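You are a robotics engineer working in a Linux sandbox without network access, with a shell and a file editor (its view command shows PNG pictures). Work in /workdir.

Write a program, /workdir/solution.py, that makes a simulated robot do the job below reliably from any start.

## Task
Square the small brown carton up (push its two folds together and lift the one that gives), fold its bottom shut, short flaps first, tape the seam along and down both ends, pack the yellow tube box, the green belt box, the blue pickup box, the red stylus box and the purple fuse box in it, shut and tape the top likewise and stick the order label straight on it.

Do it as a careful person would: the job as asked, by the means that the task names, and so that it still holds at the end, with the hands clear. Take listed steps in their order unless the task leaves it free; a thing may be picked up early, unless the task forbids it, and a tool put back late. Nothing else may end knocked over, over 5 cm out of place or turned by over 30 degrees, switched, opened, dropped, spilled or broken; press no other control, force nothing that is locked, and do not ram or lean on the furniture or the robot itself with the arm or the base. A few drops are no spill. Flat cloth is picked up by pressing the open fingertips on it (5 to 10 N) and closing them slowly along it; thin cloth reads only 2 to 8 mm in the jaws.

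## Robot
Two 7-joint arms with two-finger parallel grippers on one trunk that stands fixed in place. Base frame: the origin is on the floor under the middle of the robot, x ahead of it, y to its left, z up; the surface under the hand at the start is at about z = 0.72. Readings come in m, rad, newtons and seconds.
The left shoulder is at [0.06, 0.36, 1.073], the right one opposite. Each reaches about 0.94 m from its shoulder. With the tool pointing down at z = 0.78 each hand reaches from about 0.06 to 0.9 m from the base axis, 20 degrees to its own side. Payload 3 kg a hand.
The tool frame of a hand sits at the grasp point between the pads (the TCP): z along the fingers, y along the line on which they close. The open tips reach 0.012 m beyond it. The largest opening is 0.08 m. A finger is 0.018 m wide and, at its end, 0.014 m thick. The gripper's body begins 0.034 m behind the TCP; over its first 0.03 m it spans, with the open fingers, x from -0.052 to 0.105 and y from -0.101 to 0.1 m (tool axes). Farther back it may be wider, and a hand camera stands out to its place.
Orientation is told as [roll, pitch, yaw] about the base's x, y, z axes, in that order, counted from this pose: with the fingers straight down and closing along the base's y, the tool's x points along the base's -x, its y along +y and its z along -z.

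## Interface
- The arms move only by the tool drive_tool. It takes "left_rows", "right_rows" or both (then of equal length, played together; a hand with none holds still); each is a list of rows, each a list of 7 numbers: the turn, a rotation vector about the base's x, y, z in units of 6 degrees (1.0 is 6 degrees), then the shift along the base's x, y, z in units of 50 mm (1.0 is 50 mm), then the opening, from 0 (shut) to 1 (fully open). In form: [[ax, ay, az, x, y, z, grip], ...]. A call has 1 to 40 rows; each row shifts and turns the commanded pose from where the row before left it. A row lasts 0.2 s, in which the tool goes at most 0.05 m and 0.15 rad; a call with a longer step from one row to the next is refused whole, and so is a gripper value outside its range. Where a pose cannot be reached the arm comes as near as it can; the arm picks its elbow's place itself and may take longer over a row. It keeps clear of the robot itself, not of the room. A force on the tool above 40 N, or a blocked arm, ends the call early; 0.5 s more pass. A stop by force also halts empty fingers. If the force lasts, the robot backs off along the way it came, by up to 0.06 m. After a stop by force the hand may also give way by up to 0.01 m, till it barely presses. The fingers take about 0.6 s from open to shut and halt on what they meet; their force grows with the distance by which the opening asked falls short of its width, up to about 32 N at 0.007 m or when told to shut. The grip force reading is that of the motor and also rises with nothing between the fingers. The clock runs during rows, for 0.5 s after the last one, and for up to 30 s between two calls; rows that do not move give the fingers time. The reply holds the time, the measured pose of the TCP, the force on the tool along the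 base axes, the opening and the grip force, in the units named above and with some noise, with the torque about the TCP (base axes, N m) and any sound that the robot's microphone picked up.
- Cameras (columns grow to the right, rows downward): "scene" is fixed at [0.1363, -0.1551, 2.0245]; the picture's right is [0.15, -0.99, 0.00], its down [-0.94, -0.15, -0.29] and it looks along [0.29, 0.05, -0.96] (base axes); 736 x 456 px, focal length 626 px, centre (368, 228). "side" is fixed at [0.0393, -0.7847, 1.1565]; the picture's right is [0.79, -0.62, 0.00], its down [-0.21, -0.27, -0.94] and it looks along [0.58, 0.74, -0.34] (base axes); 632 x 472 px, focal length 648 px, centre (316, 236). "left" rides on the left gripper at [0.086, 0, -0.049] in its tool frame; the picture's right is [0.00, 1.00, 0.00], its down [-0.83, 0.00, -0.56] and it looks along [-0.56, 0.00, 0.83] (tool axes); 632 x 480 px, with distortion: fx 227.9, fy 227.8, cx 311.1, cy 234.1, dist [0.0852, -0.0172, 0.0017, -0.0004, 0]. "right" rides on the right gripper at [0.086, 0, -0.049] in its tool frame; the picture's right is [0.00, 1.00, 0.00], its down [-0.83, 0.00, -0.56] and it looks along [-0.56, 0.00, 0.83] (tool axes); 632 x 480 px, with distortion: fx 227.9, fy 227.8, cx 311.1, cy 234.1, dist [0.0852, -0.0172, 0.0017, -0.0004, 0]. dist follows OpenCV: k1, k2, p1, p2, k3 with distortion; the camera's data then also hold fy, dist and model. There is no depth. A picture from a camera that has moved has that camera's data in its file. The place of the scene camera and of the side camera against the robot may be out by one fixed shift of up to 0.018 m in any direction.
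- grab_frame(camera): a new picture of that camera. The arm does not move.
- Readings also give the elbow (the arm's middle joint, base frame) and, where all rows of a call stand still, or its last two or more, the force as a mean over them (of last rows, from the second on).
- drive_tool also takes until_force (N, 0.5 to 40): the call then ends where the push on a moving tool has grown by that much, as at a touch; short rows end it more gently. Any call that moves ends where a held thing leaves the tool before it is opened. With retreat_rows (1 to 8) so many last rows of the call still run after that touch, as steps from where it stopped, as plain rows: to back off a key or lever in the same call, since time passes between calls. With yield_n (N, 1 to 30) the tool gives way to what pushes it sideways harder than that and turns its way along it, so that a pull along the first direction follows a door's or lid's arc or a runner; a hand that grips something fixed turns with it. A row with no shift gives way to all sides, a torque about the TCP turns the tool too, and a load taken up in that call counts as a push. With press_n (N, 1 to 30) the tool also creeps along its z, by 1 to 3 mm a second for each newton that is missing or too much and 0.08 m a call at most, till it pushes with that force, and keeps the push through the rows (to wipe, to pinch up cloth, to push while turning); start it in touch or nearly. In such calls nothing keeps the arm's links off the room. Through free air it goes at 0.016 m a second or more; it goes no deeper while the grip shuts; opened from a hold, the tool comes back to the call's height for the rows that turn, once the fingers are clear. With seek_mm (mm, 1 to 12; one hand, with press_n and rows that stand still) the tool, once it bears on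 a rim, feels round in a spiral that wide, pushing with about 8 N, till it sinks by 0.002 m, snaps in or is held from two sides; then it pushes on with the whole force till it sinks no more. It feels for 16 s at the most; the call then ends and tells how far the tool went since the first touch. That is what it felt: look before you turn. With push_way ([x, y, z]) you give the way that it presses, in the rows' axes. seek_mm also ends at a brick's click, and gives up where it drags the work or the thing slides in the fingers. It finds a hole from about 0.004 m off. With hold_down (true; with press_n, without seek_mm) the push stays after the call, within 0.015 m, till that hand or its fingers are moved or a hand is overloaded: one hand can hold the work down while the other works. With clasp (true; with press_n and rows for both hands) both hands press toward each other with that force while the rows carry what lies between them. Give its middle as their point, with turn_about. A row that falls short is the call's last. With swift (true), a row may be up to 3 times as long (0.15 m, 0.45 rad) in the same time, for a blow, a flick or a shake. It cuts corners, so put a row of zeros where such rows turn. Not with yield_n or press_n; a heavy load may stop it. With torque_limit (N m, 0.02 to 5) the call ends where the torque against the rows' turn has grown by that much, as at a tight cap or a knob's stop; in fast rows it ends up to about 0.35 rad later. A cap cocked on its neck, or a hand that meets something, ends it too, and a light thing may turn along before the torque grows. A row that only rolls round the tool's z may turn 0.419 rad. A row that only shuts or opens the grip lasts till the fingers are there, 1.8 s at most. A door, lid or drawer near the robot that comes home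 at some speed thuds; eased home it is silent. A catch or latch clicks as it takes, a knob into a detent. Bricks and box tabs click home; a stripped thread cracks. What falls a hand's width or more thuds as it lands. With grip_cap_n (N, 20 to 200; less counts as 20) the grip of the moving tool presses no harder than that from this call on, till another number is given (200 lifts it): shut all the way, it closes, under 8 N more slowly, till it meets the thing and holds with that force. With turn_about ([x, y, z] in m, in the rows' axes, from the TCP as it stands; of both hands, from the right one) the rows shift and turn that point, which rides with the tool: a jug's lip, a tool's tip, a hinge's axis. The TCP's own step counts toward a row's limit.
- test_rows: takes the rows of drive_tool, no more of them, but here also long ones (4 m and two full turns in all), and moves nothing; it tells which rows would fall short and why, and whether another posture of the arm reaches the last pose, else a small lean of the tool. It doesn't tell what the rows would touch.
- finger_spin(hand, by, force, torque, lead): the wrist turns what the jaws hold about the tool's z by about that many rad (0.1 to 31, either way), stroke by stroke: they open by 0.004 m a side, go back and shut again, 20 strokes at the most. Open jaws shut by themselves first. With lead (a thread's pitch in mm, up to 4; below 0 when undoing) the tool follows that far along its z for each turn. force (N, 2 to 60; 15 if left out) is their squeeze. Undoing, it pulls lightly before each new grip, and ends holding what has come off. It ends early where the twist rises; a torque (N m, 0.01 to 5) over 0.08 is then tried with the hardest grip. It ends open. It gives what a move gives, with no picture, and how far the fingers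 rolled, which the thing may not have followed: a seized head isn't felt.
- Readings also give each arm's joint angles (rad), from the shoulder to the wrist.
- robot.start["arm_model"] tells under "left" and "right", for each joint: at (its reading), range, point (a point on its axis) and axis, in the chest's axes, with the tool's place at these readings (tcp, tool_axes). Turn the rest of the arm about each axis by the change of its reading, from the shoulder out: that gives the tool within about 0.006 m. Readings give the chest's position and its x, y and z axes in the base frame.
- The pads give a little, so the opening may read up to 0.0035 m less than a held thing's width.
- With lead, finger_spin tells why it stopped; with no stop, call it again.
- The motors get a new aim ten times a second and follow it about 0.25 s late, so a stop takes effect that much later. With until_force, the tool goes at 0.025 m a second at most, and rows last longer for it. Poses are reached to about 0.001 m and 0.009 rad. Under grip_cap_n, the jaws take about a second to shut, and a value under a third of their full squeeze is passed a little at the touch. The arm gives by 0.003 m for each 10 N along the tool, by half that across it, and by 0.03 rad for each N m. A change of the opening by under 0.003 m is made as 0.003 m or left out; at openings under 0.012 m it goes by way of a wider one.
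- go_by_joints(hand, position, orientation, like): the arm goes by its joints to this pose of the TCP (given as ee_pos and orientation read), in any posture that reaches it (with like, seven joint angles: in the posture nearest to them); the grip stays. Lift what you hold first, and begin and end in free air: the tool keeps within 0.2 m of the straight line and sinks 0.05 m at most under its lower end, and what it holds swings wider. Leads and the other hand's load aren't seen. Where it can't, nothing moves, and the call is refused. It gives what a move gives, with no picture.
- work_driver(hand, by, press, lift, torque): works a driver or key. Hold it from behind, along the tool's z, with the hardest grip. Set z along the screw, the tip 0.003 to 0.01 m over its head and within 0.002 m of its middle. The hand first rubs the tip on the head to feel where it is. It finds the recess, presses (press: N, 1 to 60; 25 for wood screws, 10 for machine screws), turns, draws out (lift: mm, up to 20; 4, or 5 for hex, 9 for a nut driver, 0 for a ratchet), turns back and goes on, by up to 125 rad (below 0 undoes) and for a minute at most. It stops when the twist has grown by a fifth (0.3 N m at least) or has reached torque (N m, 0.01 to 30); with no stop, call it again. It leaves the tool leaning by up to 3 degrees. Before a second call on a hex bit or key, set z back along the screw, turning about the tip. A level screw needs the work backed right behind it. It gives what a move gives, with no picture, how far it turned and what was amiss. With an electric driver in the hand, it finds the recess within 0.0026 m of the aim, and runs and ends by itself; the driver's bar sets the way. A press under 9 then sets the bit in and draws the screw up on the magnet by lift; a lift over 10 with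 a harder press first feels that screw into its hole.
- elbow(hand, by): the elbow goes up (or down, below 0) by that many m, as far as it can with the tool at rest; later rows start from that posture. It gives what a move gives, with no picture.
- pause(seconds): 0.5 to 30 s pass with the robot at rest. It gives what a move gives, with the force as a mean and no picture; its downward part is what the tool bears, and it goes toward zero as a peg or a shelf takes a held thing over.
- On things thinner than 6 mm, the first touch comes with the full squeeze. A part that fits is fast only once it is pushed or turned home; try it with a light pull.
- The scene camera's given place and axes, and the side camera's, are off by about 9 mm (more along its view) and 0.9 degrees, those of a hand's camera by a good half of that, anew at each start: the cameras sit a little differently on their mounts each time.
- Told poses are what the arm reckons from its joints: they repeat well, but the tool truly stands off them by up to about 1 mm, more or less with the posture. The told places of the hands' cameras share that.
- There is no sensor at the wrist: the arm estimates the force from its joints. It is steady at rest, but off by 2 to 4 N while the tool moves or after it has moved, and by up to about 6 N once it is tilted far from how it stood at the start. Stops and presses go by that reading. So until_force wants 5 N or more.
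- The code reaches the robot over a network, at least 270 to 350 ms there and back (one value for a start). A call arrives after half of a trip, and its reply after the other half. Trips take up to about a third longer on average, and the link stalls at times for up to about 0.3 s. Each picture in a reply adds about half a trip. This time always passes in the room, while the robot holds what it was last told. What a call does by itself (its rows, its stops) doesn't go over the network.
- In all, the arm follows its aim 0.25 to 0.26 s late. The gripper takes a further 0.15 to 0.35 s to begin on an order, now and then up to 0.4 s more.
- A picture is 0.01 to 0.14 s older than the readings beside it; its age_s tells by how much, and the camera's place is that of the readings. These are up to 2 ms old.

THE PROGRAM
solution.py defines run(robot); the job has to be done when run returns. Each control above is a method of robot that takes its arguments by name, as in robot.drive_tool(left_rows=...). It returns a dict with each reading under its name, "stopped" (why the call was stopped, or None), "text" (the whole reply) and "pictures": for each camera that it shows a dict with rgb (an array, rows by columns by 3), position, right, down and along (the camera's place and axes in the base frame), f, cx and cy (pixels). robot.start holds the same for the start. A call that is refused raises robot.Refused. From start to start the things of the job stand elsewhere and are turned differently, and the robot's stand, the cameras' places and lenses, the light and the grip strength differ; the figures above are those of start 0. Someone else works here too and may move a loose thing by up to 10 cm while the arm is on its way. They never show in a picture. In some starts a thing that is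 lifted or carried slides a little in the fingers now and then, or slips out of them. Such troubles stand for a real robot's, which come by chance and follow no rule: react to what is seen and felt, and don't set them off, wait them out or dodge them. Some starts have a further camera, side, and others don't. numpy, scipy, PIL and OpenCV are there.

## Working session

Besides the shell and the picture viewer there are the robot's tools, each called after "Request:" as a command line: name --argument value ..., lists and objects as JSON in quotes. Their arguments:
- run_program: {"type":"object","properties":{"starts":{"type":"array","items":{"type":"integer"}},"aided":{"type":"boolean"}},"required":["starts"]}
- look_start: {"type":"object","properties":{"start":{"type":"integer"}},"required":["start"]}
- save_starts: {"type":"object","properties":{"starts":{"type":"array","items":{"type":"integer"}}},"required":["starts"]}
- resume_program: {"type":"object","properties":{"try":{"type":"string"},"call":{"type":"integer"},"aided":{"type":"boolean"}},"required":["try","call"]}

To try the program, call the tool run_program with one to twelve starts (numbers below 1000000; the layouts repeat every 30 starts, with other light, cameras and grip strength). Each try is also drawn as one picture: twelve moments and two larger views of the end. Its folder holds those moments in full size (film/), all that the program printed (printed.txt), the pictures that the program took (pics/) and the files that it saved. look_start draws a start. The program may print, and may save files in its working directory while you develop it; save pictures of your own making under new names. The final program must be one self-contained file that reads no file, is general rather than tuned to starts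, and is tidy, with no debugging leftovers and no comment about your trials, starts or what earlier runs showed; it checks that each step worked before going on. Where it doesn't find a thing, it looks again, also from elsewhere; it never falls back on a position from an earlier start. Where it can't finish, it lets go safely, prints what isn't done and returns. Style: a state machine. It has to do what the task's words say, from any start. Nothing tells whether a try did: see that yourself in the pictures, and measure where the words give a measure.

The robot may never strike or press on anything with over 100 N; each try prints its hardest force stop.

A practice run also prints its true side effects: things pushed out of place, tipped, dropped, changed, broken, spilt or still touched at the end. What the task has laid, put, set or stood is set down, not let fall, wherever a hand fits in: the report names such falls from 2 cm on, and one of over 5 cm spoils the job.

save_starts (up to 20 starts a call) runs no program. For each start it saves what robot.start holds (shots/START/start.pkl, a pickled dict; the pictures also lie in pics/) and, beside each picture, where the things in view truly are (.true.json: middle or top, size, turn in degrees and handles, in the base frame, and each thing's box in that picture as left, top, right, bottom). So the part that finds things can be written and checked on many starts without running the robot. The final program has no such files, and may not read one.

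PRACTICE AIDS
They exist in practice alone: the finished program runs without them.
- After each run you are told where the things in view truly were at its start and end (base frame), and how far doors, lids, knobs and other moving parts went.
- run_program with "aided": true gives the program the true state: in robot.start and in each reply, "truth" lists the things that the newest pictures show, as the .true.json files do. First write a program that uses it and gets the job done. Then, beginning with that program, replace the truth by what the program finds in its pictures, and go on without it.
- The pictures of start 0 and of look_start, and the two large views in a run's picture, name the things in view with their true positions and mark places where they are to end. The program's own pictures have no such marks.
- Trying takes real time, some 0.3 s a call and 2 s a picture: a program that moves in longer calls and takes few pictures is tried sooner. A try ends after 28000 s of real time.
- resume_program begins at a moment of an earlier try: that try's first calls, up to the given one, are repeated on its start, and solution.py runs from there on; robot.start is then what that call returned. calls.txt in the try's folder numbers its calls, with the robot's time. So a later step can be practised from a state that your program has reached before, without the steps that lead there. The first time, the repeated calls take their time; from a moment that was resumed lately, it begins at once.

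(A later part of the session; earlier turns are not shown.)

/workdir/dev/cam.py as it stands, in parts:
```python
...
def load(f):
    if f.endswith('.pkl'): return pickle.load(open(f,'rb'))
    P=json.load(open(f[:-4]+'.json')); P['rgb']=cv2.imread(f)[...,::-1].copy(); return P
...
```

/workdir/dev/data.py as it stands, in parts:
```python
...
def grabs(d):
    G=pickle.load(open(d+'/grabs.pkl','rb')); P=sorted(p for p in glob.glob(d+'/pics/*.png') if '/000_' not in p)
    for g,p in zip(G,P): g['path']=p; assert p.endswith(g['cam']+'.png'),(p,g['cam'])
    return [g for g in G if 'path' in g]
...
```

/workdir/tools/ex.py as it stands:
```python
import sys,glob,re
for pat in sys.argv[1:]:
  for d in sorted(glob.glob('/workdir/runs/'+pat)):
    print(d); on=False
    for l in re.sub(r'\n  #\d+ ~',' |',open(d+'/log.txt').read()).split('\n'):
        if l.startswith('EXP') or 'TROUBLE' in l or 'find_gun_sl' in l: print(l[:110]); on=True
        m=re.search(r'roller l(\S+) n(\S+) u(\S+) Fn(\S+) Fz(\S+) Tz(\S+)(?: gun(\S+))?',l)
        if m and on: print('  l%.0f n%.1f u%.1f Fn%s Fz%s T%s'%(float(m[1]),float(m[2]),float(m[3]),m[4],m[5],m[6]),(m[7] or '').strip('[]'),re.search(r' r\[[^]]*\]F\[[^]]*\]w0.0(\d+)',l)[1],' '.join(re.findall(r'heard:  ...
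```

```bash
cd /workdir && ls runs | awk -F_ '{a[$1]=a[$1]" "$2} END{for(k in a) print k,a[k]}' | sort | sed 's/start//g' | tail -45 | cut -c1-100; for r in 065 066 067 068; do d=$(ls -d runs/${r}_* | head -1); echo "=== $d"; tail -c 2500 $d/solution.py | tail -32; done
```

```text
030  0
031  0
032  0
033  0
034  0
035  0
036  0
037  0
038  0
039  0
040  0
041  0
042  0
043  0
044  0
045  0
046  0
047  0
048  1 11 15 16 18 20 25 3 4 5 6 9
049  18 20 3
050  0
051  0 3 9
052  1 3
053  3 6
054  3
055  3
056  6
057  1 12 18 26 3 6
058  1 12
059  1 13 26 3 4 6
060  1 26 3 4 42
061  1 17 23 3 4 58 6
062  23
063  1 6
064  1 11 13 14 2 20 23 3 6 9
065  1 6
066  1 13
067  1 11 13 6
068  1
069  1 17 20 3
072  1
073  1
074  1
075  1003 1036
076  1005 19 60 61 63 66 72 74 78 80 85 88
=== runs/065_start1
    go(at(-0.135, 0.04, 97, speed=FAST, wait=0.2)); self.eyes.find_gun_in_hand()
    log('EXP far wall')
    go(at(-0.127, -0.03, 97, speed=0.12), at(-0.122, -0.064, 97, speed=SLOW,wait=0.4))
    for k,p in enumerate(np.arange(0,0.0141,0.002)): go(at(p-END_WALL,-0.064+0.006*k,97,speed=GENTLE,wait=0.2))
    wall=0.014-END_WALL
    go(at(wall, -0.008, 97), at(-0.105, 0.016, 97), at(-0.088, 0.016, 88),at(-0.085, 0.009, 87, speed=GENTLE), at(-0.05, 0.009, 86))
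    pin = arms.aim["left"].but(opening=OPEN)
    arms.move([pin + Z * 0.05, pin + Z * 0.07 + carton.left * 0.14, side_pin(carton, 0.05) + carton.left * 0.04, None, side_pin(carton, 0.01, speed=SLOW), side_pin(carton, -0.006, speed=GENTLE)],[None, None, None, at(0.04, 0.0085, 85, speed=SLOW)])
    def near_wall(slope,u0,press):
        log('EXP near wall',slope,u0,press)
        go(at(0.097, 0.008, 82), at(0.112, 0.009, 72), at(0.125, 0.002, 52, speed=SLOW), at(0.123, -0.012, slope, speed=SLOW, wait=0.4))
        go(at(END_WALL-press,u0,slope,speed=GENTLE,wait=0.2))
        for u in (-0.028,-0.038,-0.048,-0.057): go(at(END_WALL-press,u,slope,speed=0.03,wait=0.2))
        go(at(0.114, -0.061, 44), at(0.118, -0.064, 53, wait=0.4))
        go(at(0.16, -0.045, 55, speed=0.15), at(0.16, 0.1, 80, speed=0.15))
    def restart(n=0.04):
        go(at(n,0.04,85,speed=FAST),at(n,0.016,85,wait=0.2)); go(at(n,0.0085,85,speed=GENTLE,wait=0.2))
    near_wall(30,-0.02,0.009)
    restart(); near_wall(30,-0.012,0.009)
    restart(); near_wall(20,-0.02,0.009)
    restart(); near_wall(30,-0.02,0.015)
    log('EXP force')
    go(at(-0.085,0.04,85,speed=FAST),at(-0.085,0.016,85,wait=0.4))
    for k in range(11): go(at(-0.085+0.015*k,0.014-0.0006*k,85,speed=0.05,wait=0.2))
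    for k in range(2): go(at(0.08+0.01*k,0.009,85,speed=0.05,wait=0.2))
    go(at(0.09,0.1,85,speed=0.15))
    log('EXP side')
    go(at(-0.085,0.04,85,side=-0.024,speed=FAST),at(-0.085,0.016,85,side=-0.024,wait=0.4))
    for k in range(11): go(at(-0.085+0.015*k,0.0085,85,side=-0.024+0.002*k,speed=0.05,wait=0.2))
    go(at(0.09,0.1,85,speed=0.15))
    raise SystemExit
Job.tape=_tape; _traced('tape')
=== runs/066_start1
    return Block(vec(*T['label feeder']['centre'][:2],0.73)-[0.101,-0.208,0],np.eye(3))
def true_box(T,name,board):
    t=T[name]; R=rot(Z,t['yaw']); p=vec(*t['centre'])
    if 3<t['tilt']<60:
        d=p-board.p; out=X*np.sign(d[0]) if abs(d[0])-0.165>abs(d[1])-0.39 else Y*np.sign(d[1]); R=rot(np.cross(Z,out),t['tilt'])@R
    return Block(p,R,vec(*t['size']))
def _watch(name,tell):
    f=getattr(Eyes,name)
    def g(self,*a,**k):
        self.fits=[]; self.support=0; t0=_time.process_time(); r=f(self,*a,**k)
        try: more=tell(self,r,*a)
        except Exception as e: more=repr(e)
        log('  see',name[:12],'s%.2f'%self.support,self.fits[:8],'%.0fs'%(_time.process_time()-t0),str(more).replace('np.float64','').replace('array',''))
        return r
    setattr(Eyes,name,g)
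def _r(v,k=1): return np.round(np.array(v,float)*k,1).tolist()
def _tc(s,c,v,e,*a):
    if c is None or not _TRUTH: return c
    t=true_carton(_TRUTH,e); return c.posture,t.posture,_r([c.x-t.x,c.y-t.y],1000),_r([c.yaw-t.yaw,c.skew-t.skew]),np.round(c.flaps).astype(int).tolist(),np.round(t.flaps).astype(int).tolist()
def _tb(s,b,v,n,*a):
    if b is None: return n,None,_TRUTH.get(n,{}).get('centre')
    o=(n[:6],_r(b.p,100),'yaw%.0f'%bearing(b.R[:,0]),'tilt%.0f'%math.degrees(math.acos(min(1,b.R[2,2]))),'h%.3f'%b.size[2])
    t=_TRUTH.get(n); return o+((_r(b.p-t['centre'],1000),t['yaw'],t['tilt']) if t else ())
_watch('find_carton',_tc); _watch('find_box',_tb)
_watch('find_gun',lambda s,g,*a:g and (_r(g.p,1000),_r(np.degrees(rotvec(g.R)))))
_watch('find_gun_slide',lambda s,g:None if g is None else _r(g,1000))
_watch('find_label',lambda s,l,*a:l and (_r(l.p,1000),Eyes.label_support))
_watch('shows_inside',lambda s,r,*a:(r,_r(s.count)))
_watch('taped',lambda s,r,*a:(r,_r(s.contrast,100)))
_watch('labelled',lambda s,r,v,c:(r,Eyes.label_support,s.label and wrap(bearing(s.label.R[:,0])-c.yaw,90)))

STOP_AT=('tip_over',None); MAX_TROUBLES=4; SLOPE=30
=== runs/067_start1
def run(robot):
    r = robot.drive_tool(left_rows=[[0]*7]*8, right_rows=[[0]*7]*8)
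    print(r["left_grasp_force"], r["right_grasp_force"])
=== runs/068_start1
    return Block(vec(*T['label feeder']['centre'][:2],0.73)-[0.101,-0.208,0],np.eye(3))
def true_box(T,name,board):
    t=T[name]; R=rot(Z,t['yaw']); p=vec(*t['centre'])
    if 3<t['tilt']<60:
        d=p-board.p; out=X*np.sign(d[0]) if abs(d[0])-0.165>abs(d[1])-0.39 else Y*np.sign(d[1]); R=rot(np.cross(Z,out),t['tilt'])@R
    return Block(p,R,vec(*t['size']))
def _watch(name,tell):
    f=getattr(Eyes,name)
    def g(self,*a,**k):
        self.fits=[]; self.support=0; t0=_time.process_time(); r=f(self,*a,**k)
        try: more=tell(self,r,*a)
        except Exception as e: more=repr(e)
        log('  see',name[:12],'s%.2f'%self.support,self.fits[:8],'%.0fs'%(_time.process_time()-t0),str(more).replace('np.float64','').replace('array',''))
        return r
    setattr(Eyes,name,g)
def _r(v,k=1): return np.round(np.array(v,float)*k,1).tolist()
def _tc(s,c,v,e,*a):
    if c is None or not _TRUTH: return c
    t=true_carton(_TRUTH,e); return c.posture,t.posture,_r([c.x-t.x,c.y-t.y],1000),_r([c.yaw-t.yaw,c.skew-t.skew]),np.round(c.flaps).astype(int).tolist(),np.round(t.flaps).astype(int).tolist()
def _tb(s,b,v,n,*a):
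    if b is None: return n,None,_TRUTH.get(n,{}).get('centre')
    o=(n[:6],_r(b.p,100),'yaw%.0f'%bearing(b.R[:,0]),'tilt%.0f'%math.degrees(math.acos(min(1,b.R[2,2]))),'h%.3f'%b.size[2])
    t=_TRUTH.get(n); return o+((_r(b.p-t['centre'],1000),t['yaw'],t['tilt']) if t else ())
_watch('find_carton',_tc); _watch('find_box',_tb)
_watch('find_gun',lambda s,g,*a:g and (_r(g.p,1000),_r(np.degrees(rotvec(g.R)))))
_watch('find_gun_slide',lambda s,g:None if g is None else _r(g,1000))
_watch('find_label',lambda s,l,*a:l and (_r(l.p,1000),Eyes.label_support))
_watch('shows_inside',lambda s,r,*a:(r,_r(s.count)))
_watch('taped',lambda s,r,*a:(r,_r(s.contrast,100)))
_watch('labelled',lambda s,r,v,c:(r,Eyes.label_support,s.label and wrap(bearing(s.label.R[:,0])-c.yaw,90)))

STOP_AT=('tip_over',None); MAX_TROUBLES=4
```

```bash
cd /workdir && python3 tools/ex.py '065_*' | cut -c1-100; cat dev/h_t2.py; cat dev/resume.py; python3 - <<'EOF'
import json,pickle
S=pickle.load(open('/workdir/shots/3/start.pkl','rb'))
import glob
for f in glob.glob('/workdir/shots/pics/*right*.true.json')[:0]: pass
G=pickle.load(open('/workdir/runs/076_start74/grabs.pkl','rb'))
for n,t in G[-1]['truth'].items():
    if 'gun' in n or 'tape' in n: print(n,t)
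EOF
```

```text
/workdir/runs/065_start1
  TROUBLE stopped in row 3 (right hand): the force on the tool passed its limit at 40 N (the reading
  l-220 n1.0 u52.6 Fn3.0 Fz0.8 T-0.00 27,-17,15 218 
  l0 n-134.1 u41.2 Fn4.1 Fz0.2 T-0.23 27,-17,16 218 
EXP far wall
  l0 n-122.0 u-62.9 Fn3.4 Fz1.5 T0.04 27,-17,15 218 
  l-0 n-115.5 u-62.6 Fn2.6 Fz0.1 T-0.07 27,-18,15 218 
  l-0 n-115.1 u-56.5 Fn0.4 Fz0.3 T-0.42 27,-17,15 218 
  l0 n-113.7 u-50.8 Fn0.3 Fz0.7 T-0.61 27,-18,15 22 
  l0 n-113.1 u-45.7 Fn-1.6 Fz0.2 T-0.89 28,-18,15 22 
  l0 n-110.7 u-40.0 Fn-1.4 Fz-0.6 T-0.89 27,-18,15 223 rip 
  l-0 n-109.5 u-33.4 Fn-1.0 Fz0.5 T-0.80 27,-18,15 223 rip 
  l-0 n-107.2 u-27.2 Fn-2.1 Fz0.5 T-0.97 27,-18,15 225 
  l-0 n-105.2 u-21.7 Fn-2.8 Fz-0.6 T-0.83 26,-19,15 227 
  l1 n-49.8 u13.5 Fn1.6 Fz10.5 T-0.10 28,-17,16 218 rip, rip 
  l2 n41.0 u13.4 Fn2.3 Fz12.7 T-0.00 29,-17,16 218 rip 
EXP near wall 30 -0.02 0.009
  l1 n124.2 u-11.4 Fn3.6 Fz1.4 T0.02 29,-17,16 218 rip 
  l2 n109.9 u-21.8 Fn6.0 Fz0.3 T0.38 30,-16,15 227 
  l1 n109.4 u-29.7 Fn6.3 Fz1.6 T0.31 30,-16,16 227 
  l1 n109.5 u-39.2 Fn5.0 Fz1.3 T0.30 30,-15,16 227 
  l1 n109.1 u-49.1 Fn5.8 Fz1.5 T0.47 30,-16,16 227 
  l1 n108.7 u-58.3 Fn6.7 Fz1.6 T0.55 30,-15,16 227 
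  l-0 n118.0 u-63.1 Fn3.7 Fz1.4 T0.14 30,-16,16 228 
  l0 n160.0 u102.3 Fn4.3 Fz1.0 T-0.02 30,-17,15 218 snap 
  l-0 n40.6 u17.2 Fn2.2 Fz0.2 T-0.07 30,-17,15 218 
  l0 n39.1 u14.5 Fn3.2 Fz13.6 T0.07 30,-18,16 218 rip 
EXP near wall 30 -0.012 0.009
  l0 n123.2 u-12.1 Fn2.4 Fz1.1 T-0.08 30,-17,15 218 rip 
  l1 n109.2 u-13.4 Fn6.3 Fz0.8 T0.68 31,-15,15 23 rip 
  l0 n108.7 u-29.7 Fn6.1 Fz1.2 T0.53 31,-16,15 23 
  l0 n108.9 u-39.3 Fn5.3 Fz0.6 T0.37 32,-16,16 23 
  l1 n108.6 u-49.5 Fn6.6 Fz1.8 T0.52 31,-16,15 23 
  l0 n108.4 u-58.4 Fn5.8 Fz1.8 T0.32 31,-15,15 231 
  l0 n118.7 u-64.0 Fn3.6 Fz0.7 T-0.04 31,-15,15 23 
  l-1 n158.6 u101.6 Fn3.9 Fz1.1 T0.02 31,-17,15 218 snap 
  l-1 n39.6 u16.9 Fn3.0 Fz1.7 T-0.09 31,-17,15 218 
  l1 n39.3 u15.8 Fn3.2 Fz17.9 T0.13 31,-17,15 218 rip 
EXP near wall 20 -0.02 0.009
  l0 n122.9 u-13.0 Fn2.6 Fz1.1 T0.03 31,-17,15 218 rip 
  l0 n109.5 u-22.7 Fn8.5 Fz1.8 T0.48 31,-15,15 231 rip 
  l1 n108.9 u-30.9 Fn8.0 Fz1.7 T0.51 32,-14,15 232 rip 
  l1 n108.3 u-40.5 Fn6.2 Fz1.0 T0.38 31,-14,15 232 
  l0 n108.3 u-50.1 Fn5.6 Fz1.7 T0.35 31,-15,15 232 
  l0 n108.3 u-59.1 Fn5.9 Fz1.9 T0.55 31,-15,15 232 
  l-1 n117.1 u-63.2 Fn4.5 Fz2.0 T0.12 32,-15,15 232 
  l-2 n158.8 u101.1 Fn3.0 Fz0.6 T-0.07 32,-17,14 218 snap 
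  l-2 n39.2 u16.2 Fn2.6 Fz1.9 T-0.05 31,-18,15 218 
  l-1 n39.3 u16.2 Fn3.1 Fz19.0 T0.19 31,-17,16 218 rip 
EXP near wall 30 -0.02 0.015
  l-1 n122.2 u-13.3 Fn3.0 Fz1.6 T0.18 31,-17,16 218 rip 
  l0 n102.3 u-22.4 Fn6.5 Fz1.1 T0.60 34,-14,15 244 rip 
  l0 n102.4 u-30.3 Fn6.2 Fz2.0 T0.43 34,-14,15 244 
  l0 n101.8 u-40.3 Fn6.3 Fz0.4 T0.41 34,-13,15 244 
  l0 n101.9 u-49.3 Fn7.0 Fz1.3 T0.38 35,-13,16 244 
  l0 n102.1 u-58.5 Fn5.9 Fz0.7 T0.42 35,-13,15 244 
  l-0 n120.3 u-64.2 Fn9.2 Fz4.2 T0.18 34,-15,16 235 
  l-2 n159.7 u100.4 Fn3.3 Fz0.0 T0.07 34,-18,15 218 snap 
EXP force
  l-1 n-85.1 u24.5 Fn2.7 Fz17.9 T0.19 39,-17,14 218 rip 
  l-0 n-85.1 u24.5 Fn3.1 Fz21.8 T0.28 40,-18,14 218 
  l1 n-73.6 u24.0 Fn0.1 Fz22.7 T-0.12 39,-17,15 218 rip 
  l1 n-58.2 u23.4 Fn0.3 Fz22.1 T-0.31 38,-18,15 218 rip 
  l1 n-43.7 u23.7 Fn0.2 Fz25.7 T-0.21 39,-18,15 218 rip 
  l1 n-28.2 u23.6 Fn0.0 Fz25.9 T-0.28 38,-18,16 218 rip 
  l2 n-14.0 u23.2 Fn-0.0 Fz28.1 T-0.23 38,-17,15 218 
  l1 n0.9 u22.6 Fn-0.3 Fz27.9 T-0.01 37,-18,15 218 rip 
  l2 n17.0 u21.7 Fn0.3 Fz27.3 T-0.20 36,-18,15 218 rip 
  l2 n31.3 u20.4 Fn1.1 Fz28.3 T-0.04 35,-17,16 218 rip 
  l2 n46.0 u19.5 Fn-0.6 Fz28.0 T-0.23 34,-17,15 218 rip 
  l2 n61.8 u18.0 Fn0.4 Fz28.4 T-0.01 34,-18,16 218 rip 
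  l2 n77.0 u17.9 Fn0.0 Fz24.8 T-0.09 33,-18,15 218 rip 
  l2 n86.5 u17.7 Fn0.9 Fz25.7 T-0.06 33,-17,15 218 
  l-1 n90.5 u100.0 Fn2.6 Fz0.6 T-0.01 33,-17,16 218 rip 
EXP side
  l-24 n-85.7 u18.1 Fn2.9 Fz8.4 T-0.12 34,-17,15 218 snap 
  l-24 n-86.2 u18.0 Fn2.8 Fz23.4 T0.13 34,-17,16 218 
  l-22 n-73.5 u18.0 Fn0.0 Fz23.9 T-0.07 33,-18,15 218 
  l-19 n-58.2 u18.1 Fn-0.1 Fz23.3 T-0.21 33,-18,15 218 
  l-18 n-43.3 u17.8 Fn0.7 Fz24.3 T-0.16 33,-18,15 218 
  l-15 n-29.0 u17.9 Fn0.9 Fz24.6 T-0.25 33,-17,16 218 
  l-14 n-13.9 u18.0 Fn-0.6 Fz23.9 T-0.04 33,-18,16 218 
  l-11 n0.1 u17.7 Fn-0.6 Fz25.6 T-0.07 33,-17,15 218 rip 
  l-9 n16.2 u17.9 Fn0.2 Fz25.9 T-0.14 33,-18,16 218 rip 
  l-7 n30.0 u17.8 Fn0.3 Fz26.6 T-0.19 33,-17,15 218 rip 
  l-4 n45.7 u17.8 Fn-0.3 Fz26.8 T-0.22 33,-17,15 218 rip 
  l-2 n60.2 u17.6 Fn-0.2 Fz27.4 T-0.02 33,-18,15 218 rip 
  l-1 n89.4 u99.5 Fn3.8 Fz0.3 T-0.01 33,-18,16 218 
/workdir/runs/065_start6
EXP far wall
  l-1 n-121.1 u-62.6 Fn-1.3 Fz-3.2 T0.12 27,-18,14 22 
  l-1 n-115.0 u-62.8 Fn-2.3 Fz-3.5 T0.17 27,-18,15 22 
  l-1 n-114.2 u-56.8 Fn-3.7 Fz-4.7 T-0.07 27,-17,15 22 
  l-1 n-113.8 u-51.0 Fn-4.6 Fz-4.5 T-0.26 27,-18,15 22 
  l-1 n-113.4 u-45.5 Fn-5.7 Fz-5.7 T-0.40 27,-18,15 22 
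  l-2 n-112.4 u-39.0 Fn-6.2 Fz-5.2 T-0.68 27,-18,14 22 rip 
  l-2 n-110.5 u-33.4 Fn-6.5 Fz-5.0 T-0.52 27,-19,14 22 rip 
  l-2 n-108.5 u-27.8 Fn-6.8 Fz-5.5 T-0.59 27,-19,14 222 
  l-2 n-106.8 u-22.0 Fn-7.4 Fz-5.0 T-0.57 27,-19,15 224 
  l0 n-50.0 u12.8 Fn-4.6 Fz5.3 T0.24 28,-17,15 22 rip, rip 
  l-1 n40.4 u12.8 Fn-3.1 Fz4.9 T0.16 28,-17,15 22 rip 
EXP near wall 30 -0.02 0.009
  l0 n123.8 u-12.5 Fn-2.3 Fz-2.8 T0.47 28,-18,15 22 rip 
  l1 n109.3 u-21.1 Fn3.7 Fz-2.2 T0.80 30,-15,15 229 rip 
  l-0 n108.7 u-29.2 Fn2.0 Fz-1.7 T0.83 30,-16,15 229 
  l0 n108.9 u-39.1 Fn2.6 Fz-1.8 T0.96 30,-15,15 229 rip 
  l0 n108.8 u-49.1 Fn3.1 Fz-0.9 T0.90 30,-15,15 229 
  l0 n108.4 u-58.1 Fn1.5 Fz-1.0 T0.85 30,-16,15 229 
  l-1 n116.5 u-62.4 Fn0.4 Fz-3.4 T0.49 30,-16,15 229 
  l-0 n158.5 u101.8 Fn-0.8 Fz-3.9 T0.27 29,-17,14 22 snap 
  l-0 n39.4 u17.3 Fn-1.1 Fz-3.5 T0.36 29,-18,14 22 
  l0 n39.5 u14.2 Fn-0.5 Fz9.3 T0.65 30,-17,15 22 rip 
EXP near wall 30 -0.012 0.009
  l-1 n122.3 u-12.0 Fn-2.8 Fz-3.1 T0.31 29,-18,15 22 rip 
  l1 n109.5 u-14.4 Fn5.4 Fz-3.3 T1.02 31,-16,14 229 rip 
  l1 n108.5 u-29.5 Fn2.9 Fz-0.9 T0.91 31,-15,14 231 
  l0 n108.6 u-40.0 Fn2.4 Fz-1.5 T0.86 31,-16,15 231 
  l-0 n108.3 u-49.9 Fn2.8 Fz-1.8 T0.88 31,-15,15 231 
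  l0 n108.4 u-58.7 Fn1.4 Fz-1.5 T0.82 31,-16,14 231 
  l1 n117.4 u-63.0 Fn2.6 Fz-2.2 T0.55 31,-15,15 231 
  l-0 n157.6 u101.0 Fn-0.9 Fz-3.1 T0.29 31,-17,14 22 snap 
  l-0 n38.4 u17.2 Fn-0.4 Fz-3.7 T0.32 31,-18,14 22 
  l0 n38.8 u15.6 Fn-0.1 Fz14.2 T0.73 31,-17,14 22 rip 
EXP near wall 20 -0.02 0.009
  l1 n119.4 u-13.8 Fn-1.6 Fz-2.9 T0.41 31,-17,14 22 rip 
  l2 n108.1 u-22.4 Fn6.6 Fz-2.8 T1.08 31,-15,15 233 rip 
  l2 n107.7 u-30.8 Fn3.5 Fz-2.6 T1.04 31,-15,14 233 rip 
  l1 n107.4 u-39.6 Fn2.9 Fz-2.3 T0.86 31,-15,15 233 
  l1 n107.5 u-50.4 Fn2.8 Fz-2.9 T0.87 31,-15,14 233 
  l2 n107.3 u-58.4 Fn2.3 Fz-2.4 T0.89 31,-15,14 233 
  l-0 n116.7 u-63.8 Fn-0.3 Fz-3.9 T0.32 31,-15,15 233 
  l1 n157.5 u100.6 Fn-1.7 Fz-3.9 T0.16 31,-17,15 22 snap 
  l0 n38.4 u16.2 Fn-2.1 Fz-3.3 T0.39 31,-17,14 22 
  l1 n38.0 u15.6 Fn-2.6 Fz14.4 T0.68 31,-17,14 22 rip 
EXP near wall 30 -0.02 0.015
  l1 n121.7 u-13.5 Fn-2.0 Fz-4.2 T0.53 31,-17,14 22 rip 
  l2 n102.9 u-22.8 Fn4.7 Fz-3.1 T0.95 34,-13,15 242 rip 
  l2 n102.5 u-31.4 Fn3.3 Fz-2.2 T1.04 34,-14,14 242 
  l2 n102.2 u-41.0 Fn3.2 Fz-2.5 T1.03 34,-13,14 242 
  l2 n102.1 u-50.7 Fn3.5 Fz-2.2 T1.06 34,-13,14 242 
  l2 n102.2 u-60.4 Fn3.1 Fz-2.1 T0.97 34,-13,14 242 
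  l2 n119.3 u-63.7 Fn5.6 Fz-0.1 T0.73 34,-14,14 238 
  l1 n156.0 u100.5 Fn-0.8 Fz-5.1 T0.27 33,-17,14 22 snap 
EXP force
  l1 n-86.8 u18.2 Fn-1.3 Fz4.0 T0.29 34,-17,14 22 rip 
  l1 n-86.6 u18.2 Fn-1.3 Fz7.5 T0.35 34,-17,14 22 
  l3 n-72.7 u18.1 Fn-4.7 Fz8.7 T0.10 33,-18,14 22 rip 
  l3 n-58.5 u17.8 Fn-5.1 Fz11.7 T0.31 33,-17,15 22 rip 
  l3 n-43.6 u18.2 Fn-4.3 Fz11.8 T0.32 33,-17,14 22 rip 
  l3 n-29.3 u17.8 Fn-4.9 Fz14.7 T0.17 33,-17,14 22 rip 
  l4 n-14.1 u18.0 Fn-4.5 Fz15.0 T0.28 33,-17,14 22 
  l3 n0.5 u18.0 Fn-5.9 Fz17.9 T0.27 33,-18,15 22 rip 
  l3 n15.2 u18.0 Fn-5.0 Fz20.9 T0.06 33,-17,14 22 rip 
  l3 n29.6 u17.9 Fn-5.9 Fz19.9 T0.11 33,-17,14 22 rip 
  l3 n44.8 u18.0 Fn-6.2 Fz24.9 T0.28 33,-17,15 22 rip 
  l3 n59.0 u17.9 Fn-5.8 Fz24.9 T0.26 33,-18,14 22 rip 
  l4 n74.3 u18.0 Fn-5.5 Fz25.6 T0.04 33,-17,14 22 rip 
  l4 n84.6 u17.9 Fn-5.8 Fz26.9 T0.15 33,-17,14 22 
  l2 n88.3 u100.0 Fn-2.4 Fz-5.3 T0.27 33,-18,15 22 
EXP side
  l-22 n-87.0 u17.9 Fn-2.0 Fz3.8 T0.21 33,-18,15 22 snap 
  l-22 n-87.2 u17.8 Fn-2.7 Fz21.3 T0.47 33,-17,15 22 
  l-20 n-74.1 u17.8 Fn-6.0 Fz20.4 T0.18 33,-17,14 22 
  l-18 n-58.8 u17.7 Fn-5.7 Fz21.4 T0.32 33,-17,14 22 
  l-16 n-43.8 u17.9 Fn-5.2 Fz22.1 T0.22 33,-17,15 22 
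  l-14 n-29.3 u17.9 Fn-6.0 Fz21.8 T0.01 33,-18,14 22 
  l-12 n-14.8 u17.9 Fn-6.5 Fz22.7 T0.20 33,-18,14 22 rip 
  l-10 n0.8 u17.7 Fn-5.9 Fz24.3 T0.24 33,-18,14 22 rip 
  l-7 n15.8 u17.8 Fn-6.5 Fz25.2 T0.19 33,-18,14 22 rip 
  l-5 n30.0 u17.8 Fn-5.9 Fz25.0 T0.10 33,-18,14 22 rip 
  l-3 n45.2 u17.9 Fn-6.2 Fz25.6 T0.12 33,-18,14 22 rip 
  l-1 n60.5 u17.7 Fn-5.3 Fz25.8 T0.18 33,-18,15 22 rip 
  l2 n88.9 u100.3 Fn-2.2 Fz-5.7 T0.27 33,-17,14 22 


def _tape(self):
    arms, carton = self.arms, self.carton
    def at(*place, side=0.0, **how): return gun_pose(carton, vec(0,0,0), *place, **how)+carton.left*side
    def go(*p): arms.move(right=list(p))
    self.take_gun(self.search_gun())
    go(at(-0.135, 0.04, 97, speed=FAST, wait=0.2)); self.eyes.find_gun_in_hand()
    log('EXP far wall')
    go(at(-0.127, -0.03, 97, speed=0.12), at(-0.122, -0.064, 97, speed=SLOW,wait=0.4))
    for k,p in enumerate(np.arange(0,0.0141,0.002)): go(at(p-END_WALL,-0.064+0.006*k,97,speed=GENTLE,wait=0.2))
    wall=0.014-END_WALL
    go(at(wall, -0.008, 97), at(-0.105, 0.016, 97), at(-0.088, 0.016, 88),at(-0.085, 0.009, 87, speed=GENTLE), at(-0.05, 0.009, 86))
    pin = arms.aim["left"].but(opening=OPEN)
    arms.move([pin + Z * 0.05, pin + Z * 0.07 + carton.left * 0.14, side_pin(carton, 0.05) + carton.left * 0.04, None, side_pin(carton, 0.01, speed=SLOW), side_pin(carton, -0.006, speed=GENTLE)],[None, None, None, at(0.04, 0.0085, 85, speed=SLOW)])
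    def near_wall(slope,u0,press):
        log('EXP near wall',slope,u0,press)
        go(at(0.097, 0.008, 82), at(0.112, 0.009, 72), at(0.125, 0.002, 52, speed=SLOW), at(0.123, -0.012, slope, speed=SLOW, wait=0.4))
        go(at(END_WALL-press,u0,slope,speed=GENTLE,wait=0.2))
        for u in (-0.028,-0.038,-0.048,-0.057): go(at(END_WALL-press,u,slope,speed=0.03,wait=0.2))
        go(at(0.114, -0.061, 44), at(0.118, -0.064, 53, wait=0.4))
        go(at(0.16, -0.045, 55, speed=0.15), at(0.16, 0.1, 80, speed=0.15))
    def restart(n=0.04):
        go(at(n,0.04,85,speed=FAST),at(n,0.016,85,wait=0.2)); go(at(n,0.0085,85,speed=GENTLE,wait=0.2))
    near_wall(30,-0.02,0.009)
    restart(); near_wall(30,-0.012,0.009)
    restart(); near_wall(20,-0.02,0.009)
    restart(); near_wall(30,-0.02,0.015)
    log('EXP force')
    go(at(-0.085,0.04,85,speed=FAST),at(-0.085,0.016,85,wait=0.4))
    for k in range(11): go(at(-0.085+0.015*k,0.014-0.0006*k,85,speed=0.05,wait=0.2))
    for k in range(2): go(at(0.08+0.01*k,0.009,85,speed=0.05,wait=0.2))
    go(at(0.09,0.1,85,speed=0.15))
    log('EXP side')
    go(at(-0.085,0.04,85,side=-0.024,speed=FAST),at(-0.085,0.016,85,side=-0.024,wait=0.4))
    for k in range(11): go(at(-0.085+0.015*k,0.0085,85,side=-0.024+0.002*k,speed=0.05,wait=0.2))
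    go(at(0.09,0.1,85,speed=0.15))
    raise SystemExit
Job.tape=_tape; _traced('tape')
"""resume.py RUNDIR INDEX [state] -> dev/h_resume.py and the call number"""
import sys,pickle,base64,glob,re
d=glob.glob('/workdir/runs/'+sys.argv[1]+'*')[0]; S=pickle.load(open(d+'/states.pkl','rb'))[int(sys.argv[2])]
if len(sys.argv)>3: S['state']=sys.argv[3]
open('/workdir/dev/h_resume.py','w').write("\nRESUME=%r\n"%base64.b64encode(pickle.dumps(S)))
L=open(d+'/calls.txt').read().strip().split('\n')
last=int(re.findall(r'\d+',L[-1])[0]); total=max(int(x) for x in re.findall(r'#(\d+)',open(d+'/log.txt').read()))
print(d,S['state'],'n',S['n'],'t',S['t']); print(*[l[:100] for l in L if re.search(r'\b%s'%re.escape('%.1f'%S['t'])[:-1],l)],sep='\n')
red tape gun {'name': 'red tape gun', 'centre': [0.509, -0.486, 0.759], 'size': [0.307, 0.125, 0.058], 'yaw': 180.0, 'tilt': 0, 'foot_top_z': [0.73, 0.788], 'handles': [[0.602, -0.469, 0.759]], 'seen': 296}
```

```bash
cd /workdir && ls runs/076_start74/film runs/076_start74/pics | head -40; grep -n "tape t=157" -A 45 runs/076_start74/log.txt | cut -c1-200 | grep -v "^.*~" | head -40
```

```text
runs/076_start74/film:
00_0s.png
01_31s.png
02_72s.png
03_105s.png
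04_145s.png
05_187s.png
06_274s.png
07_345s.png
08_446s.png
09_559s.png
10_776s.png
11_894s.png

runs/076_start74/pics:
000_left.json
000_left.png
000_right.json
000_right.png
000_scene.json
000_scene.png
000_side.json
000_side.png
002_left.json
002_left.png
003_right.json
003_right.png
007_left.json
007_left.png
008_right.json
008_right.png
011_left.json
011_left.png
012_right.json
012_right.png
018_left.json
018_left.png
034_left.json
034_left.png
035_right.json
89:[10] tape t=157 inverted 0.479 -0.059 y112.3 s2 [90 87 89 90]
90-  #57 t162 drive r[0.479,-0.4486,0.9504]F[-2,1,0]w0.0799  C[0.504,-0.126,0.841]y23t90 bbf90 bw93 fbf90 ftf1 lbf90 ltf0 lw87 rbf90
92-  #58 t164 go_by r[0.4795,-0.4486,0.9503]F[0,1,0]w0.0799  C[0.504,-0.126,0.841]y23t90 bbf90 bw93 fbf90 ftf1 lbf90 ltf0 lw87 rbf90
93-  see find_gun [0.96, 0.96] 0s ([539.4, -468.6, 774.0], [0.0, 0.0, 0.1])
94-  #60 t170 drive r[0.5381,-0.4685,0.774]F[0,0,1]w0.0218  C[0.504,-0.126,0.841]y22t90 bbf90 bw93 fbf90 lbf90 ltf0 lw87
96-  #61 t176 drive r[0.6003,-0.263,1.1059]F[-1,3,-4]w0.0218  C[0.504,-0.126,0.841]y22t90 bbf90 bw93 fbf90 lbf90 ltf0 lw87 rbf90
98-  #62 t178 drive r[0.6602,0.0,1.0903]F[-1,2,-6]w0.0218  C[0.504,-0.126,0.841]y22t90 bbf90 bw93 fbf90 lbf90 ltf0 lw87 rbf90
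100-  see find_gun_sli [0.98] 0s [-0.6, -0.0, 0.5]
101-  #64 t183 drive r[0.6323,-0.0118,1.0679]F[-1,1,-4]w0.0218  heard: rip C[0.504,-0.126,0.841]y23t90 bbf90 bw93 fbf90 lbf90 ltf0 lw87 rbf90
103-  #65 t187 drive r[0.5516,-0.0453,1.0709]F[1,2,8]w0.0218  heard: rip C[0.504,-0.126,0.841]y23t90 bbf90 bw93 fbf90 lbf90 ltf0 lw87 rbf90
105-  #66 t194 drive l[0.4596,-0.0096,0.9011]F[1,3,13]w0.0799 r[0.4655,-0.0803,1.0711]F[1,3,10]w0.0218  heard: rip C[0.504,-0.126,0.841]y23t90 bbf90 btf1 bw93 fbf90 lbf90 lw87 rbf90
107-  #67 t199 drive r[0.2511,-0.1664,0.9971]F[-1,0,-6]w0.0218  heard: rip C[0.504,-0.126,0.841]y23t90 bbf90 btf1 bw93 fbf90 lbf90 lw87 rbf90
109-  #68 t203 drive r[0.3067,-0.1428,0.9942]F[0,4,-7]w0.0248  C[0.504,-0.126,0.841]y23t90 bbf90 btf1 bw93 fbf90 lbf90 lw87 rbf90
111-  #69 t206 drive r[0.3408,-0.1313,1.1586]F[0,4,-5]w0.0218  heard: snap C[0.504,-0.127,0.841]y23t90 bbf90 btf1 bw93 fbf90 lbf90 lw87 rbf90
113-  #70 t209 drive l[0.4468,0.0184,0.963]F[2,1,0]w0.0799 r[0.5989,-0.2621,1.1074]F[-2,2,-5]w0.0218  C[0.504,-0.126,0.841]y23t90 bbf90 btf1 bw93 fbf90 lbf90 lw87 rbf90
115-  #71 t212 drive l[0.4036,0.1252,1.0893]F[1,2,-1]w0.0799  C[0.504,-0.126,0.841]y23t90 bbf90 btf1 bw93 fbf90 lbf90 lw87 rbf90
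117-  #72 t214 go_by l[0.403,0.1257,1.0876]F[2,2,0]w0.0799  C[0.504,-0.126,0.841]y23t90 bbf90 btf1 bw93 fbf90 lbf90 lw87 rbf90
118-  #73 t219 drive r[0.5573,-0.4683,1.0004]F[0,0,-2]w0.0218  C[0.504,-0.126,0.841]y23t90 bbf90 bw93 fbf90 lbf90 lw87 rbf90
120-  #74 t227 drive r[0.5379,-0.4677,0.9736]F[0,1,0]w0.0439  C[0.504,-0.126,0.841]y23t90 bbf90 bw93 fbf90 lbf90 lw87 rbf90
122-  #75 t228 drive r[0.4985,-0.4283,1.0523]F[-1,1,1]w0.0439  C[0.504,-0.126,0.841]y23t90 bbf90 bw93 fbf90 lbf90 lw87 rbf90
124-  #76 t230 go_by r[0.4991,-0.4287,1.054]F[-2,-1,-2]w0.0439  C[0.504,-0.126,0.841]y23t90 bbf90 bw93 fbf90 lbf90 lw87 rbf90
125-[11] inspect_tape t=230 inverted 0.479 -0.059 y112.3 s2 [90 87 89 90]
126-  #77 t232 drive l[0.5686,0.0605,1.0251]F[0,0,-1]w0.0799 r[0.389,-0.1796,1.024]F[-1,1,0]w0.0799  C[0.504,-0.126,0.841]y23t90 bbf90 bw93 fbf90 lbf90 ltf0 lw87 rbf90 rtf-0
128-  see find_carton [0.74] 1s ('inverted', 'inverted', [0.5, 0.7], [0.2, 1.2], [89, 88, 92, 92], [90, 90, 90, 90])
129-  #80 t237 drive l[0.4222,0.08,1.0879]F[0,2,0]w0.0799 r[0.5362,-0.1986,1.0882]F[0,-1,0]w0.0799  C[0.504,-0.126,0.841]y23t90 bbf90 bw93 fbf90 ftf1 lbf90 lw87 rbf90 rw87
131-  see taped [0.43, 0.43, 0.38, 0.34, 0.09, 0.09, 0.03] 0s False
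132-[12] tape t=237 inverted 0.481 -0.060 y113.2 s4 [89 88 92 92]
133-  #81 t241 drive l[0.4159,-0.0896,0.8998]F[0,1,14]w0.0479  C[0.504,-0.127,0.841]y23t90 bbf90 bw93 fbf90 ftf2 lbf90 ltf0 lw87 rbf90
```

```bash
cd /workdir && cat tools/tr.py; python3 tools/tr.py '076_start19' 7 3 'TROUBLE' | cut -c1-230 | head -90
```

```text
"""tr.py RUNGLOB [k]: the k calls before each trouble and 4 after"""
import sys,glob,re
k=int(sys.argv[2]) if len(sys.argv)>2 else 2; after=int(sys.argv[3]) if len(sys.argv)>3 else 0; pat=sys.argv[4] if len(sys.argv)>4 else ''
for d in sorted(glob.glob('/workdir/runs/'+sys.argv[1])):
    L=[l for l in open(d+'/log.txt').read().split('\n') if not re.match(r'  #\d+ ~',l)]; st=''
    for i,l in enumerate(L):
        if l.startswith('['): st=l
        if 'TROUBLE' in l and re.search(pat,st+l):
            print('==',d.split('/')[-1],st)
            for m in L[max(0,i-k):i+1+after]:
                m=m.replace(' drive','').replace('(the readings are from after the stop); the commanded pose is now the measured one','').replace('the force on the tool passed its limit','F')
                m=re.sub(r' [bflr](w|[bt]f)-?\d+','',m); print(m[:300])
== 076_start19 [3] square t=60 lying 0.485 -0.001 y-0.3 s88 [0 0 0 0]
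  #24 t56 l[0.486,0.1492,0.9812]F[2,2,1]w0.08 r[0.485,-0.1507,0.9797]F[0,-1,2]w0.08  C[0.485,0.068,0.732]y-90t0
  #25 t58 go_by l[0.4868,0.1489,0.9799]F[2,1,2]w0.08  C[0.485,0.068,0.732]y-90t0
  #26 t60 go_by r[0.4849,-0.1512,0.9795]F[2,-1,2]w0.08  C[0.485,0.068,0.732]y-90t0
  see find_carton [0.89] 0s ('lying', 'lying', [0.5, -1.3], [-0.3, -0.2], [0, 0, 0, 0], [0, 0, 0, 0])
[3] square t=60 lying 0.485 -0.001 y-0.3 s88 [0 0 0 0]
  #29 t67 l[0.486,0.1807,0.7436]F[1,-1,0]w0.0 r[0.4694,-0.1354,0.7573]F[0,0,1]w0.08  C[0.485,0.068,0.732]y-90t0
  #30 t76 l[0.4866,0.0947,0.7484]F[0,2,2]w0.0 r[0.4699,-0.1243,0.8756]F[-1,-2,2]w0.08 stopped in row 39 (right hand): F at 40 N  C[0.484,-0.02,0.732]y-91t0
  TROUBLE stopped in row 39 (right hand): F at 40 N 
  #31 t79 l[0.4857,0.1267,1.0587]F[2,0,1]w0.0101 r[0.4696,-0.1245,1.0604]F[0,-1,1]w0.08  C[0.485,0.014,0.732]y-91t0
[4] assess t=79 lying 0.485 -0.001 y-0.3 s88 [0 0 0 0]
  #32 t85 l[0.4865,0.1496,0.9806]F[3,-1,1]w0.08 r[0.4864,-0.1493,0.9796]F[0,0,1]w0.08  C[0.485,0.014,0.732]y-91t0
== 076_start19 [16] tape t=263 inverted 0.489 0.039 y111.8 s2 [90 89 90 90]
  see find_carton [0.91] 0s ('inverted', 'inverted', [-0.8, 3.1], [-0.2, -0.6], [90, 89, 90, 90], [90, 90, 90, 90])
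[16] tape t=263 inverted 0.489 0.039 y111.8 s2 [90 89 90 90]
  #81 t268 r[0.4772,-0.3508,0.95]F[0,0,1]w0.0796  C[0.513,-0.029,0.841]y22t90
  #82 t273 go_by r[0.4777,-0.3504,0.9504]F[0,0,1]w0.0796  C[0.513,-0.029,0.841]y22t90
  see find_gun [0.96, 0.96] 0s ([538.3, -369.4, 774.0], [0.0, -0.0, -0.1])
  #84 t278 r[0.5371,-0.3696,0.7733]F[1,0,1]w0.0218  C[0.513,-0.029,0.841]y22t90
  #85 t282 r[0.5493,-0.3699,0.9496]F[2,0,1]w0.0 stopped in row 12 (right hand): the held thing left the tool; the commanded pose is now the measured one C[0.513,-0.029,0.841]y22t90
  TROUBLE stopped in row 12 (right hand): the held thing left the tool; the commanded pose is now the measured one
  #86 t285 l[0.419,0.0049,1.0659]F[1,-1,-2]w0.0101 r[0.5206,-0.3699,1.0604]F[1,0,1]w0.0101  C[0.511,-0.025,0.841]y22t90
[17] assess t=285 inverted 0.489 0.039 y111.8 s2 [90 89 90 90]
  #87 t288 l[0.4325,0.1783,1.0885]F[0,-1,1]w0.08 r[0.5453,-0.1002,1.089]F[1,-1,1]w0.0798  C[0.511,-0.025,0.841]y22t90
== 076_start19 [18] fold_long t=294 inverted 0.488 0.039 y113.1 s4 [84 83 58 56]
  #88 t289 go_by l[0.4328,0.1782,1.0886]F[1,-1,1]w0.08  C[0.511,-0.025,0.841]y22t90
  #89 t294 go_by r[0.5443,-0.0996,1.0883]F[0,0,1]w0.0798  C[0.511,-0.025,0.841]y22t90
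  see find_carton [0.65] 1s ('inverted', 'inverted', [-0.1, -1.4], [1.1, 1.1], [84, 83, 58, 56], [89, 89, 53, 53])
[18] fold_long t=294 inverted 0.488 0.039 y113.1 s4 [84 83 58 56]
  #92 t300 l[0.4795,0.058,0.8989]F[1,-1,11]w0.08 r[0.537,0.0368,0.9287]F[2,0,2]w0.0  C[0.506,-0.013,0.841]y22t91
  #93 t302 l[0.4589,0.1057,0.9947]F[1,0,1]w0.08 r[0.5348,0.0435,0.9045]F[0,-2,6]w0.0  C[0.508,-0.014,0.842]y23t90
  #94 t306 l[0.4054,0.0581,1.0051]F[1,1,-2]w0.0  left hand out of reach, approached as far as the arm can: row 12 (row 12: the arm would meet the other arm; short by 0.021 m and 0.0 rad) C[0.508,-0.014,0.842]y23t90
  TROUBLE a pose was out of reach
  #95 t309 l[0.4057,0.0583,1.0048]F[2,0,-2]w0.0101 r[0.5471,0.0136,1.0603]F[-1,0,2]w0.0101  C[0.509,-0.017,0.841]y23t90
[19] assess t=309 inverted 0.488 0.039 y113.1 s4 [84 83 58 56]
  #96 t312 l[0.4285,0.1771,1.0878]F[1,0,-1]w0.08 r[0.5471,-0.1,1.0872]F[-1,0,0]w0.08  C[0.509,-0.017,0.841]y23t90
== 076_start19 [20] fold_long t=314 inverted 0.485 0.048 y114.7 s4 [83 83 57 57]
  #97 t313 go_by l[0.429,0.1765,1.0878]F[0,0,-1]w0.08  C[0.509,-0.017,0.841]y23t90
  #98 t314 go_by r[0.5471,-0.0995,1.0881]F[0,-1,1]w0.08  C[0.509,-0.017,0.841]y23t90
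  see find_carton [0.61] 1s ('inverted', 'inverted', [-0.7, 0.6], [1.7, 1.0], [83, 83, 57, 57], [89, 89, 53, 53])
[20] fold_long t=314 inverted 0.485 0.048 y114.7 s4 [83 83 57 57]
  #101 t320 l[0.4753,0.0689,0.8989]F[0,-3,10]w0.0798 r[0.5338,0.048,0.9289]F[-2,0,2]w0.0  C[0.504,-0.005,0.841]y23t90
  #102 t322 l[0.4541,0.1151,0.9948]F[1,1,-1]w0.08 r[0.5307,0.0562,0.9044]F[-1,-2,6]w0.0  C[0.507,-0.007,0.841]y25t90
  #103 t325 l[0.4021,0.0659,1.0055]F[3,1,-2]w0.0  left hand out of reach, approached as far as the arm can: row 12 (row 12: the arm would meet the other arm; short by 0.021 m and 0.0 rad) C[0.507,-0.007,0.841]y25t90
  TROUBLE a pose was out of reach
  #104 t328 l[0.4019,0.0657,1.0053]F[2,1,-2]w0.0101 r[0.544,0.0255,1.0604]F[0,0,2]w0.0101  C[0.506,-0.008,0.841]y25t90
[21] assess t=328 inverted 0.485 0.048 y114.7 s4 [83 83 57 57]
  #105 t331 l[0.4216,0.185,1.0875]F[0,0,1]w0.08 r[0.5472,-0.0869,1.0869]F[0,0,0]w0.0798  C[0.506,-0.008,0.841]y25t90
== 076_start19 [22] fold_long t=334 inverted 0.481 0.057 y116.4 s4 [83 83 58 57]
  #106 t332 go_by l[0.4216,0.1847,1.0883]F[1,1,0]w0.08  C[0.506,-0.008,0.841]y25t90
  #107 t334 go_by r[0.5476,-0.0871,1.088]F[0,-1,0]w0.0798  C[0.506,-0.008,0.841]y25t90
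  see find_carton [0.59] 1s ('inverted', 'inverted', [0.8, 0.6], [1.4, 1.3], [83, 83, 58, 57], [89, 89, 53, 53])
[22] fold_long t=334 inverted 0.481 0.057 y116.4 s4 [83 83 58 57]
  #110 t339 l[0.4714,0.0759,0.899]F[2,-1,12]w0.08 r[0.5297,0.0565,0.9296]F[0,0,2]w0.0  C[0.501,0.003,0.841]y24t90
  #111 t341 l[0.4483,0.1217,0.995]F[2,-1,-2]w0.08 r[0.526,0.0652,0.905]F[-2,0,6]w0.0  C[0.504,0.001,0.841]y26t90
  #112 t344 l[0.3987,0.0718,1.0053]F[2,2,-1]w0.0  left hand out of reach, approached as far as the arm can: row 12 (row 12: the arm would meet the other arm; short by 0.021 m and 0.0 rad) C[0.504,0.001,0.841]y26t90
  TROUBLE a pose was out of reach
  #113 t347 l[0.3982,0.0714,1.0051]F[2,1,-1]w0.0101 r[0.5412,0.0348,1.0609]F[-1,1,2]w0.0101  C[0.501,-0.001,0.841]y26t90
[23] assess t=347 inverted 0.481 0.057 y116.4 s4 [83 83 58 57]
  #114 t350 l[0.4132,0.1911,1.0869]F[1,0,0]w0.08 r[0.5478,-0.0779,1.087]F[0,0,1]w0.0798  C[0.501,-0.001,0.841]y26t90
== 076_start19 [24] fold_long t=353 inverted 0.474 0.061 y116.7 s4 [83 81 58 56]
  #115 t352 go_by l[0.4139,0.1911,1.0883]F[2,1,-1]w0.08  C[0.501,-0.001,0.841]y26t90
  #116 t353 go_by r[0.5475,-0.077,1.0878]F[-1,0,1]w0.0798  C[0.501,-0.001,0.841]y26t90
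  see find_carton [0.63] 1s ('inverted', 'inverted', [0.3, -1.8], [0.7, 0.9], [83, 81, 58, 56], [89, 89, 53, 53])
[24] fold_long t=353 inverted 0.474 0.061 y116.7 s4 [83 81 58 56]
  #119 t358 l[0.4654,0.0796,0.8989]F[1,-3,13]w0.08 r[0.5238,0.0614,0.9294]F[0,0,1]w0.0  C[0.496,0.01,0.841]y26t90
  #120 t360 l[0.4417,0.1256,0.9947]F[2,-2,0]w0.08 r[0.5194,0.0694,0.9057]F[0,1,6]w0.0  C[0.496,0.011,0.841]y27t90
  #121 t364 l[0.3913,0.0749,1.0045]F[3,0,-2]w0.0  left hand out of reach, approached as far as the arm can: row 12 (row 12: the arm would meet the other arm; short by 0.021 m and 0.0 rad) C[0.496,0.011,0.841]y27t90
  TROUBLE a pose was out of reach
  #122 t367 l[0.3912,0.075,1.0046]F[3,-1,-2]w0.0101 r[0.5344,0.0389,1.0604]F[1,0,2]w0.0101  C[0.492,0.007,0.841]y27t90
[25] assess t=367 inverted 0.474 0.061 y116.7 s4 [83 81 58 56]
  #123 t370 l[0.4065,0.1943,1.0882]F[2,-1,-1]w0.08 r[0.5415,-0.0738,1.0872]F[0,1,1]w0.0798  C[0.492,0.007,0.841]y27t90
== 076_start19 [26] fold_long t=372 inverted 0.464 0.068 y116.5 s4 [86 81 59 54]
  #124 t371 go_by l[0.4068,0.1946,1.0884]F[2,-1,-2]w0.08  C[0.492,0.007,0.841]y27t90
  #125 t372 go_by r[0.5413,-0.0732,1.0874]F[0,0,0]w0.0798  C[0.492,0.007,0.841]y27t90
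  see find_carton [0.62] 1s ('inverted', 'inverted', [0.7, -1.8], [-0.5, 0.8], [86, 81, 59, 54], [89, 89, 53, 53])
[26] fold_long t=372 inverted 0.464 0.068 y116.5 s4 [86 81 59 54]
  #128 t378 l[0.4551,0.0879,0.8987]F[1,-2,10]w0.08 r[0.5138,0.0694,0.9292]F[-1,0,1]w0.0  C[0.487,0.019,0.841]y27t91
  #129 t380 l[0.4321,0.1335,0.9947]F[1,-1,-1]w0.08 r[0.5118,0.0758,0.9054]F[0,-2,5]w0.0  C[0.487,0.02,0.844]y27t91
  #130 t383 l[0.3823,0.0819,1.0034]F[1,0,-1]w0.0  left hand out of reach, approached as far as the arm can: row 12 (row 12: the arm would meet the other arm; short by 0.02 m and 0.0 rad) C[0.487,0.02,0.843]y27t91
  TROUBLE a pose was out of reach
  #131 t386 l[0.3824,0.082,1.0035]F[1,-1,-1]w0.0101 r[0.5261,0.0467,1.0609]F[-1,0,0]w0.0101  C[0.485,0.017,0.841]y28t90
[27] assess t=386 inverted 0.464 0.068 y116.5 s4 [86 81 59 54]
  #132 t389 l[0.3964,0.2017,1.0891]F[1,0,-2]w0.08 r[0.531,-0.0661,1.0882]F[0,1,1]w0.0798  C[0.485,0.017,0.841]y28t90
== 076_start19 [28] fold_long t=392 inverted 0.456 0.078 y118.1 s4 [86 81 60 55]
  #133 t391 go_by l[0.3974,0.2028,1.0884]F[2,1,0]w0.08  C[0.485,0.017,0.841]y28t90
  #134 t392 go_by r[0.5314,-0.0665,1.088]F[0,1,1]w0.0798  C[0.485,0.017,0.841]y28t90
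  see find_carton [0.65] 1s ('inverted', 'inverted', [0.1, -2.0], [0.1, 0.9], [86, 81, 60, 55], [89, 89, 53, 53])
[28] fold_long t=392 inverted 0.456 0.078 y118.1 s4 [86 81 60 55]
  #137 t398 l[0.4463,0.0962,0.8988]F[1,-1,11]w0.0798 r[0.505,0.0805,0.9295]F[-1,0,3]w0.0  C[0.479,0.028,0.841]y28t90
```

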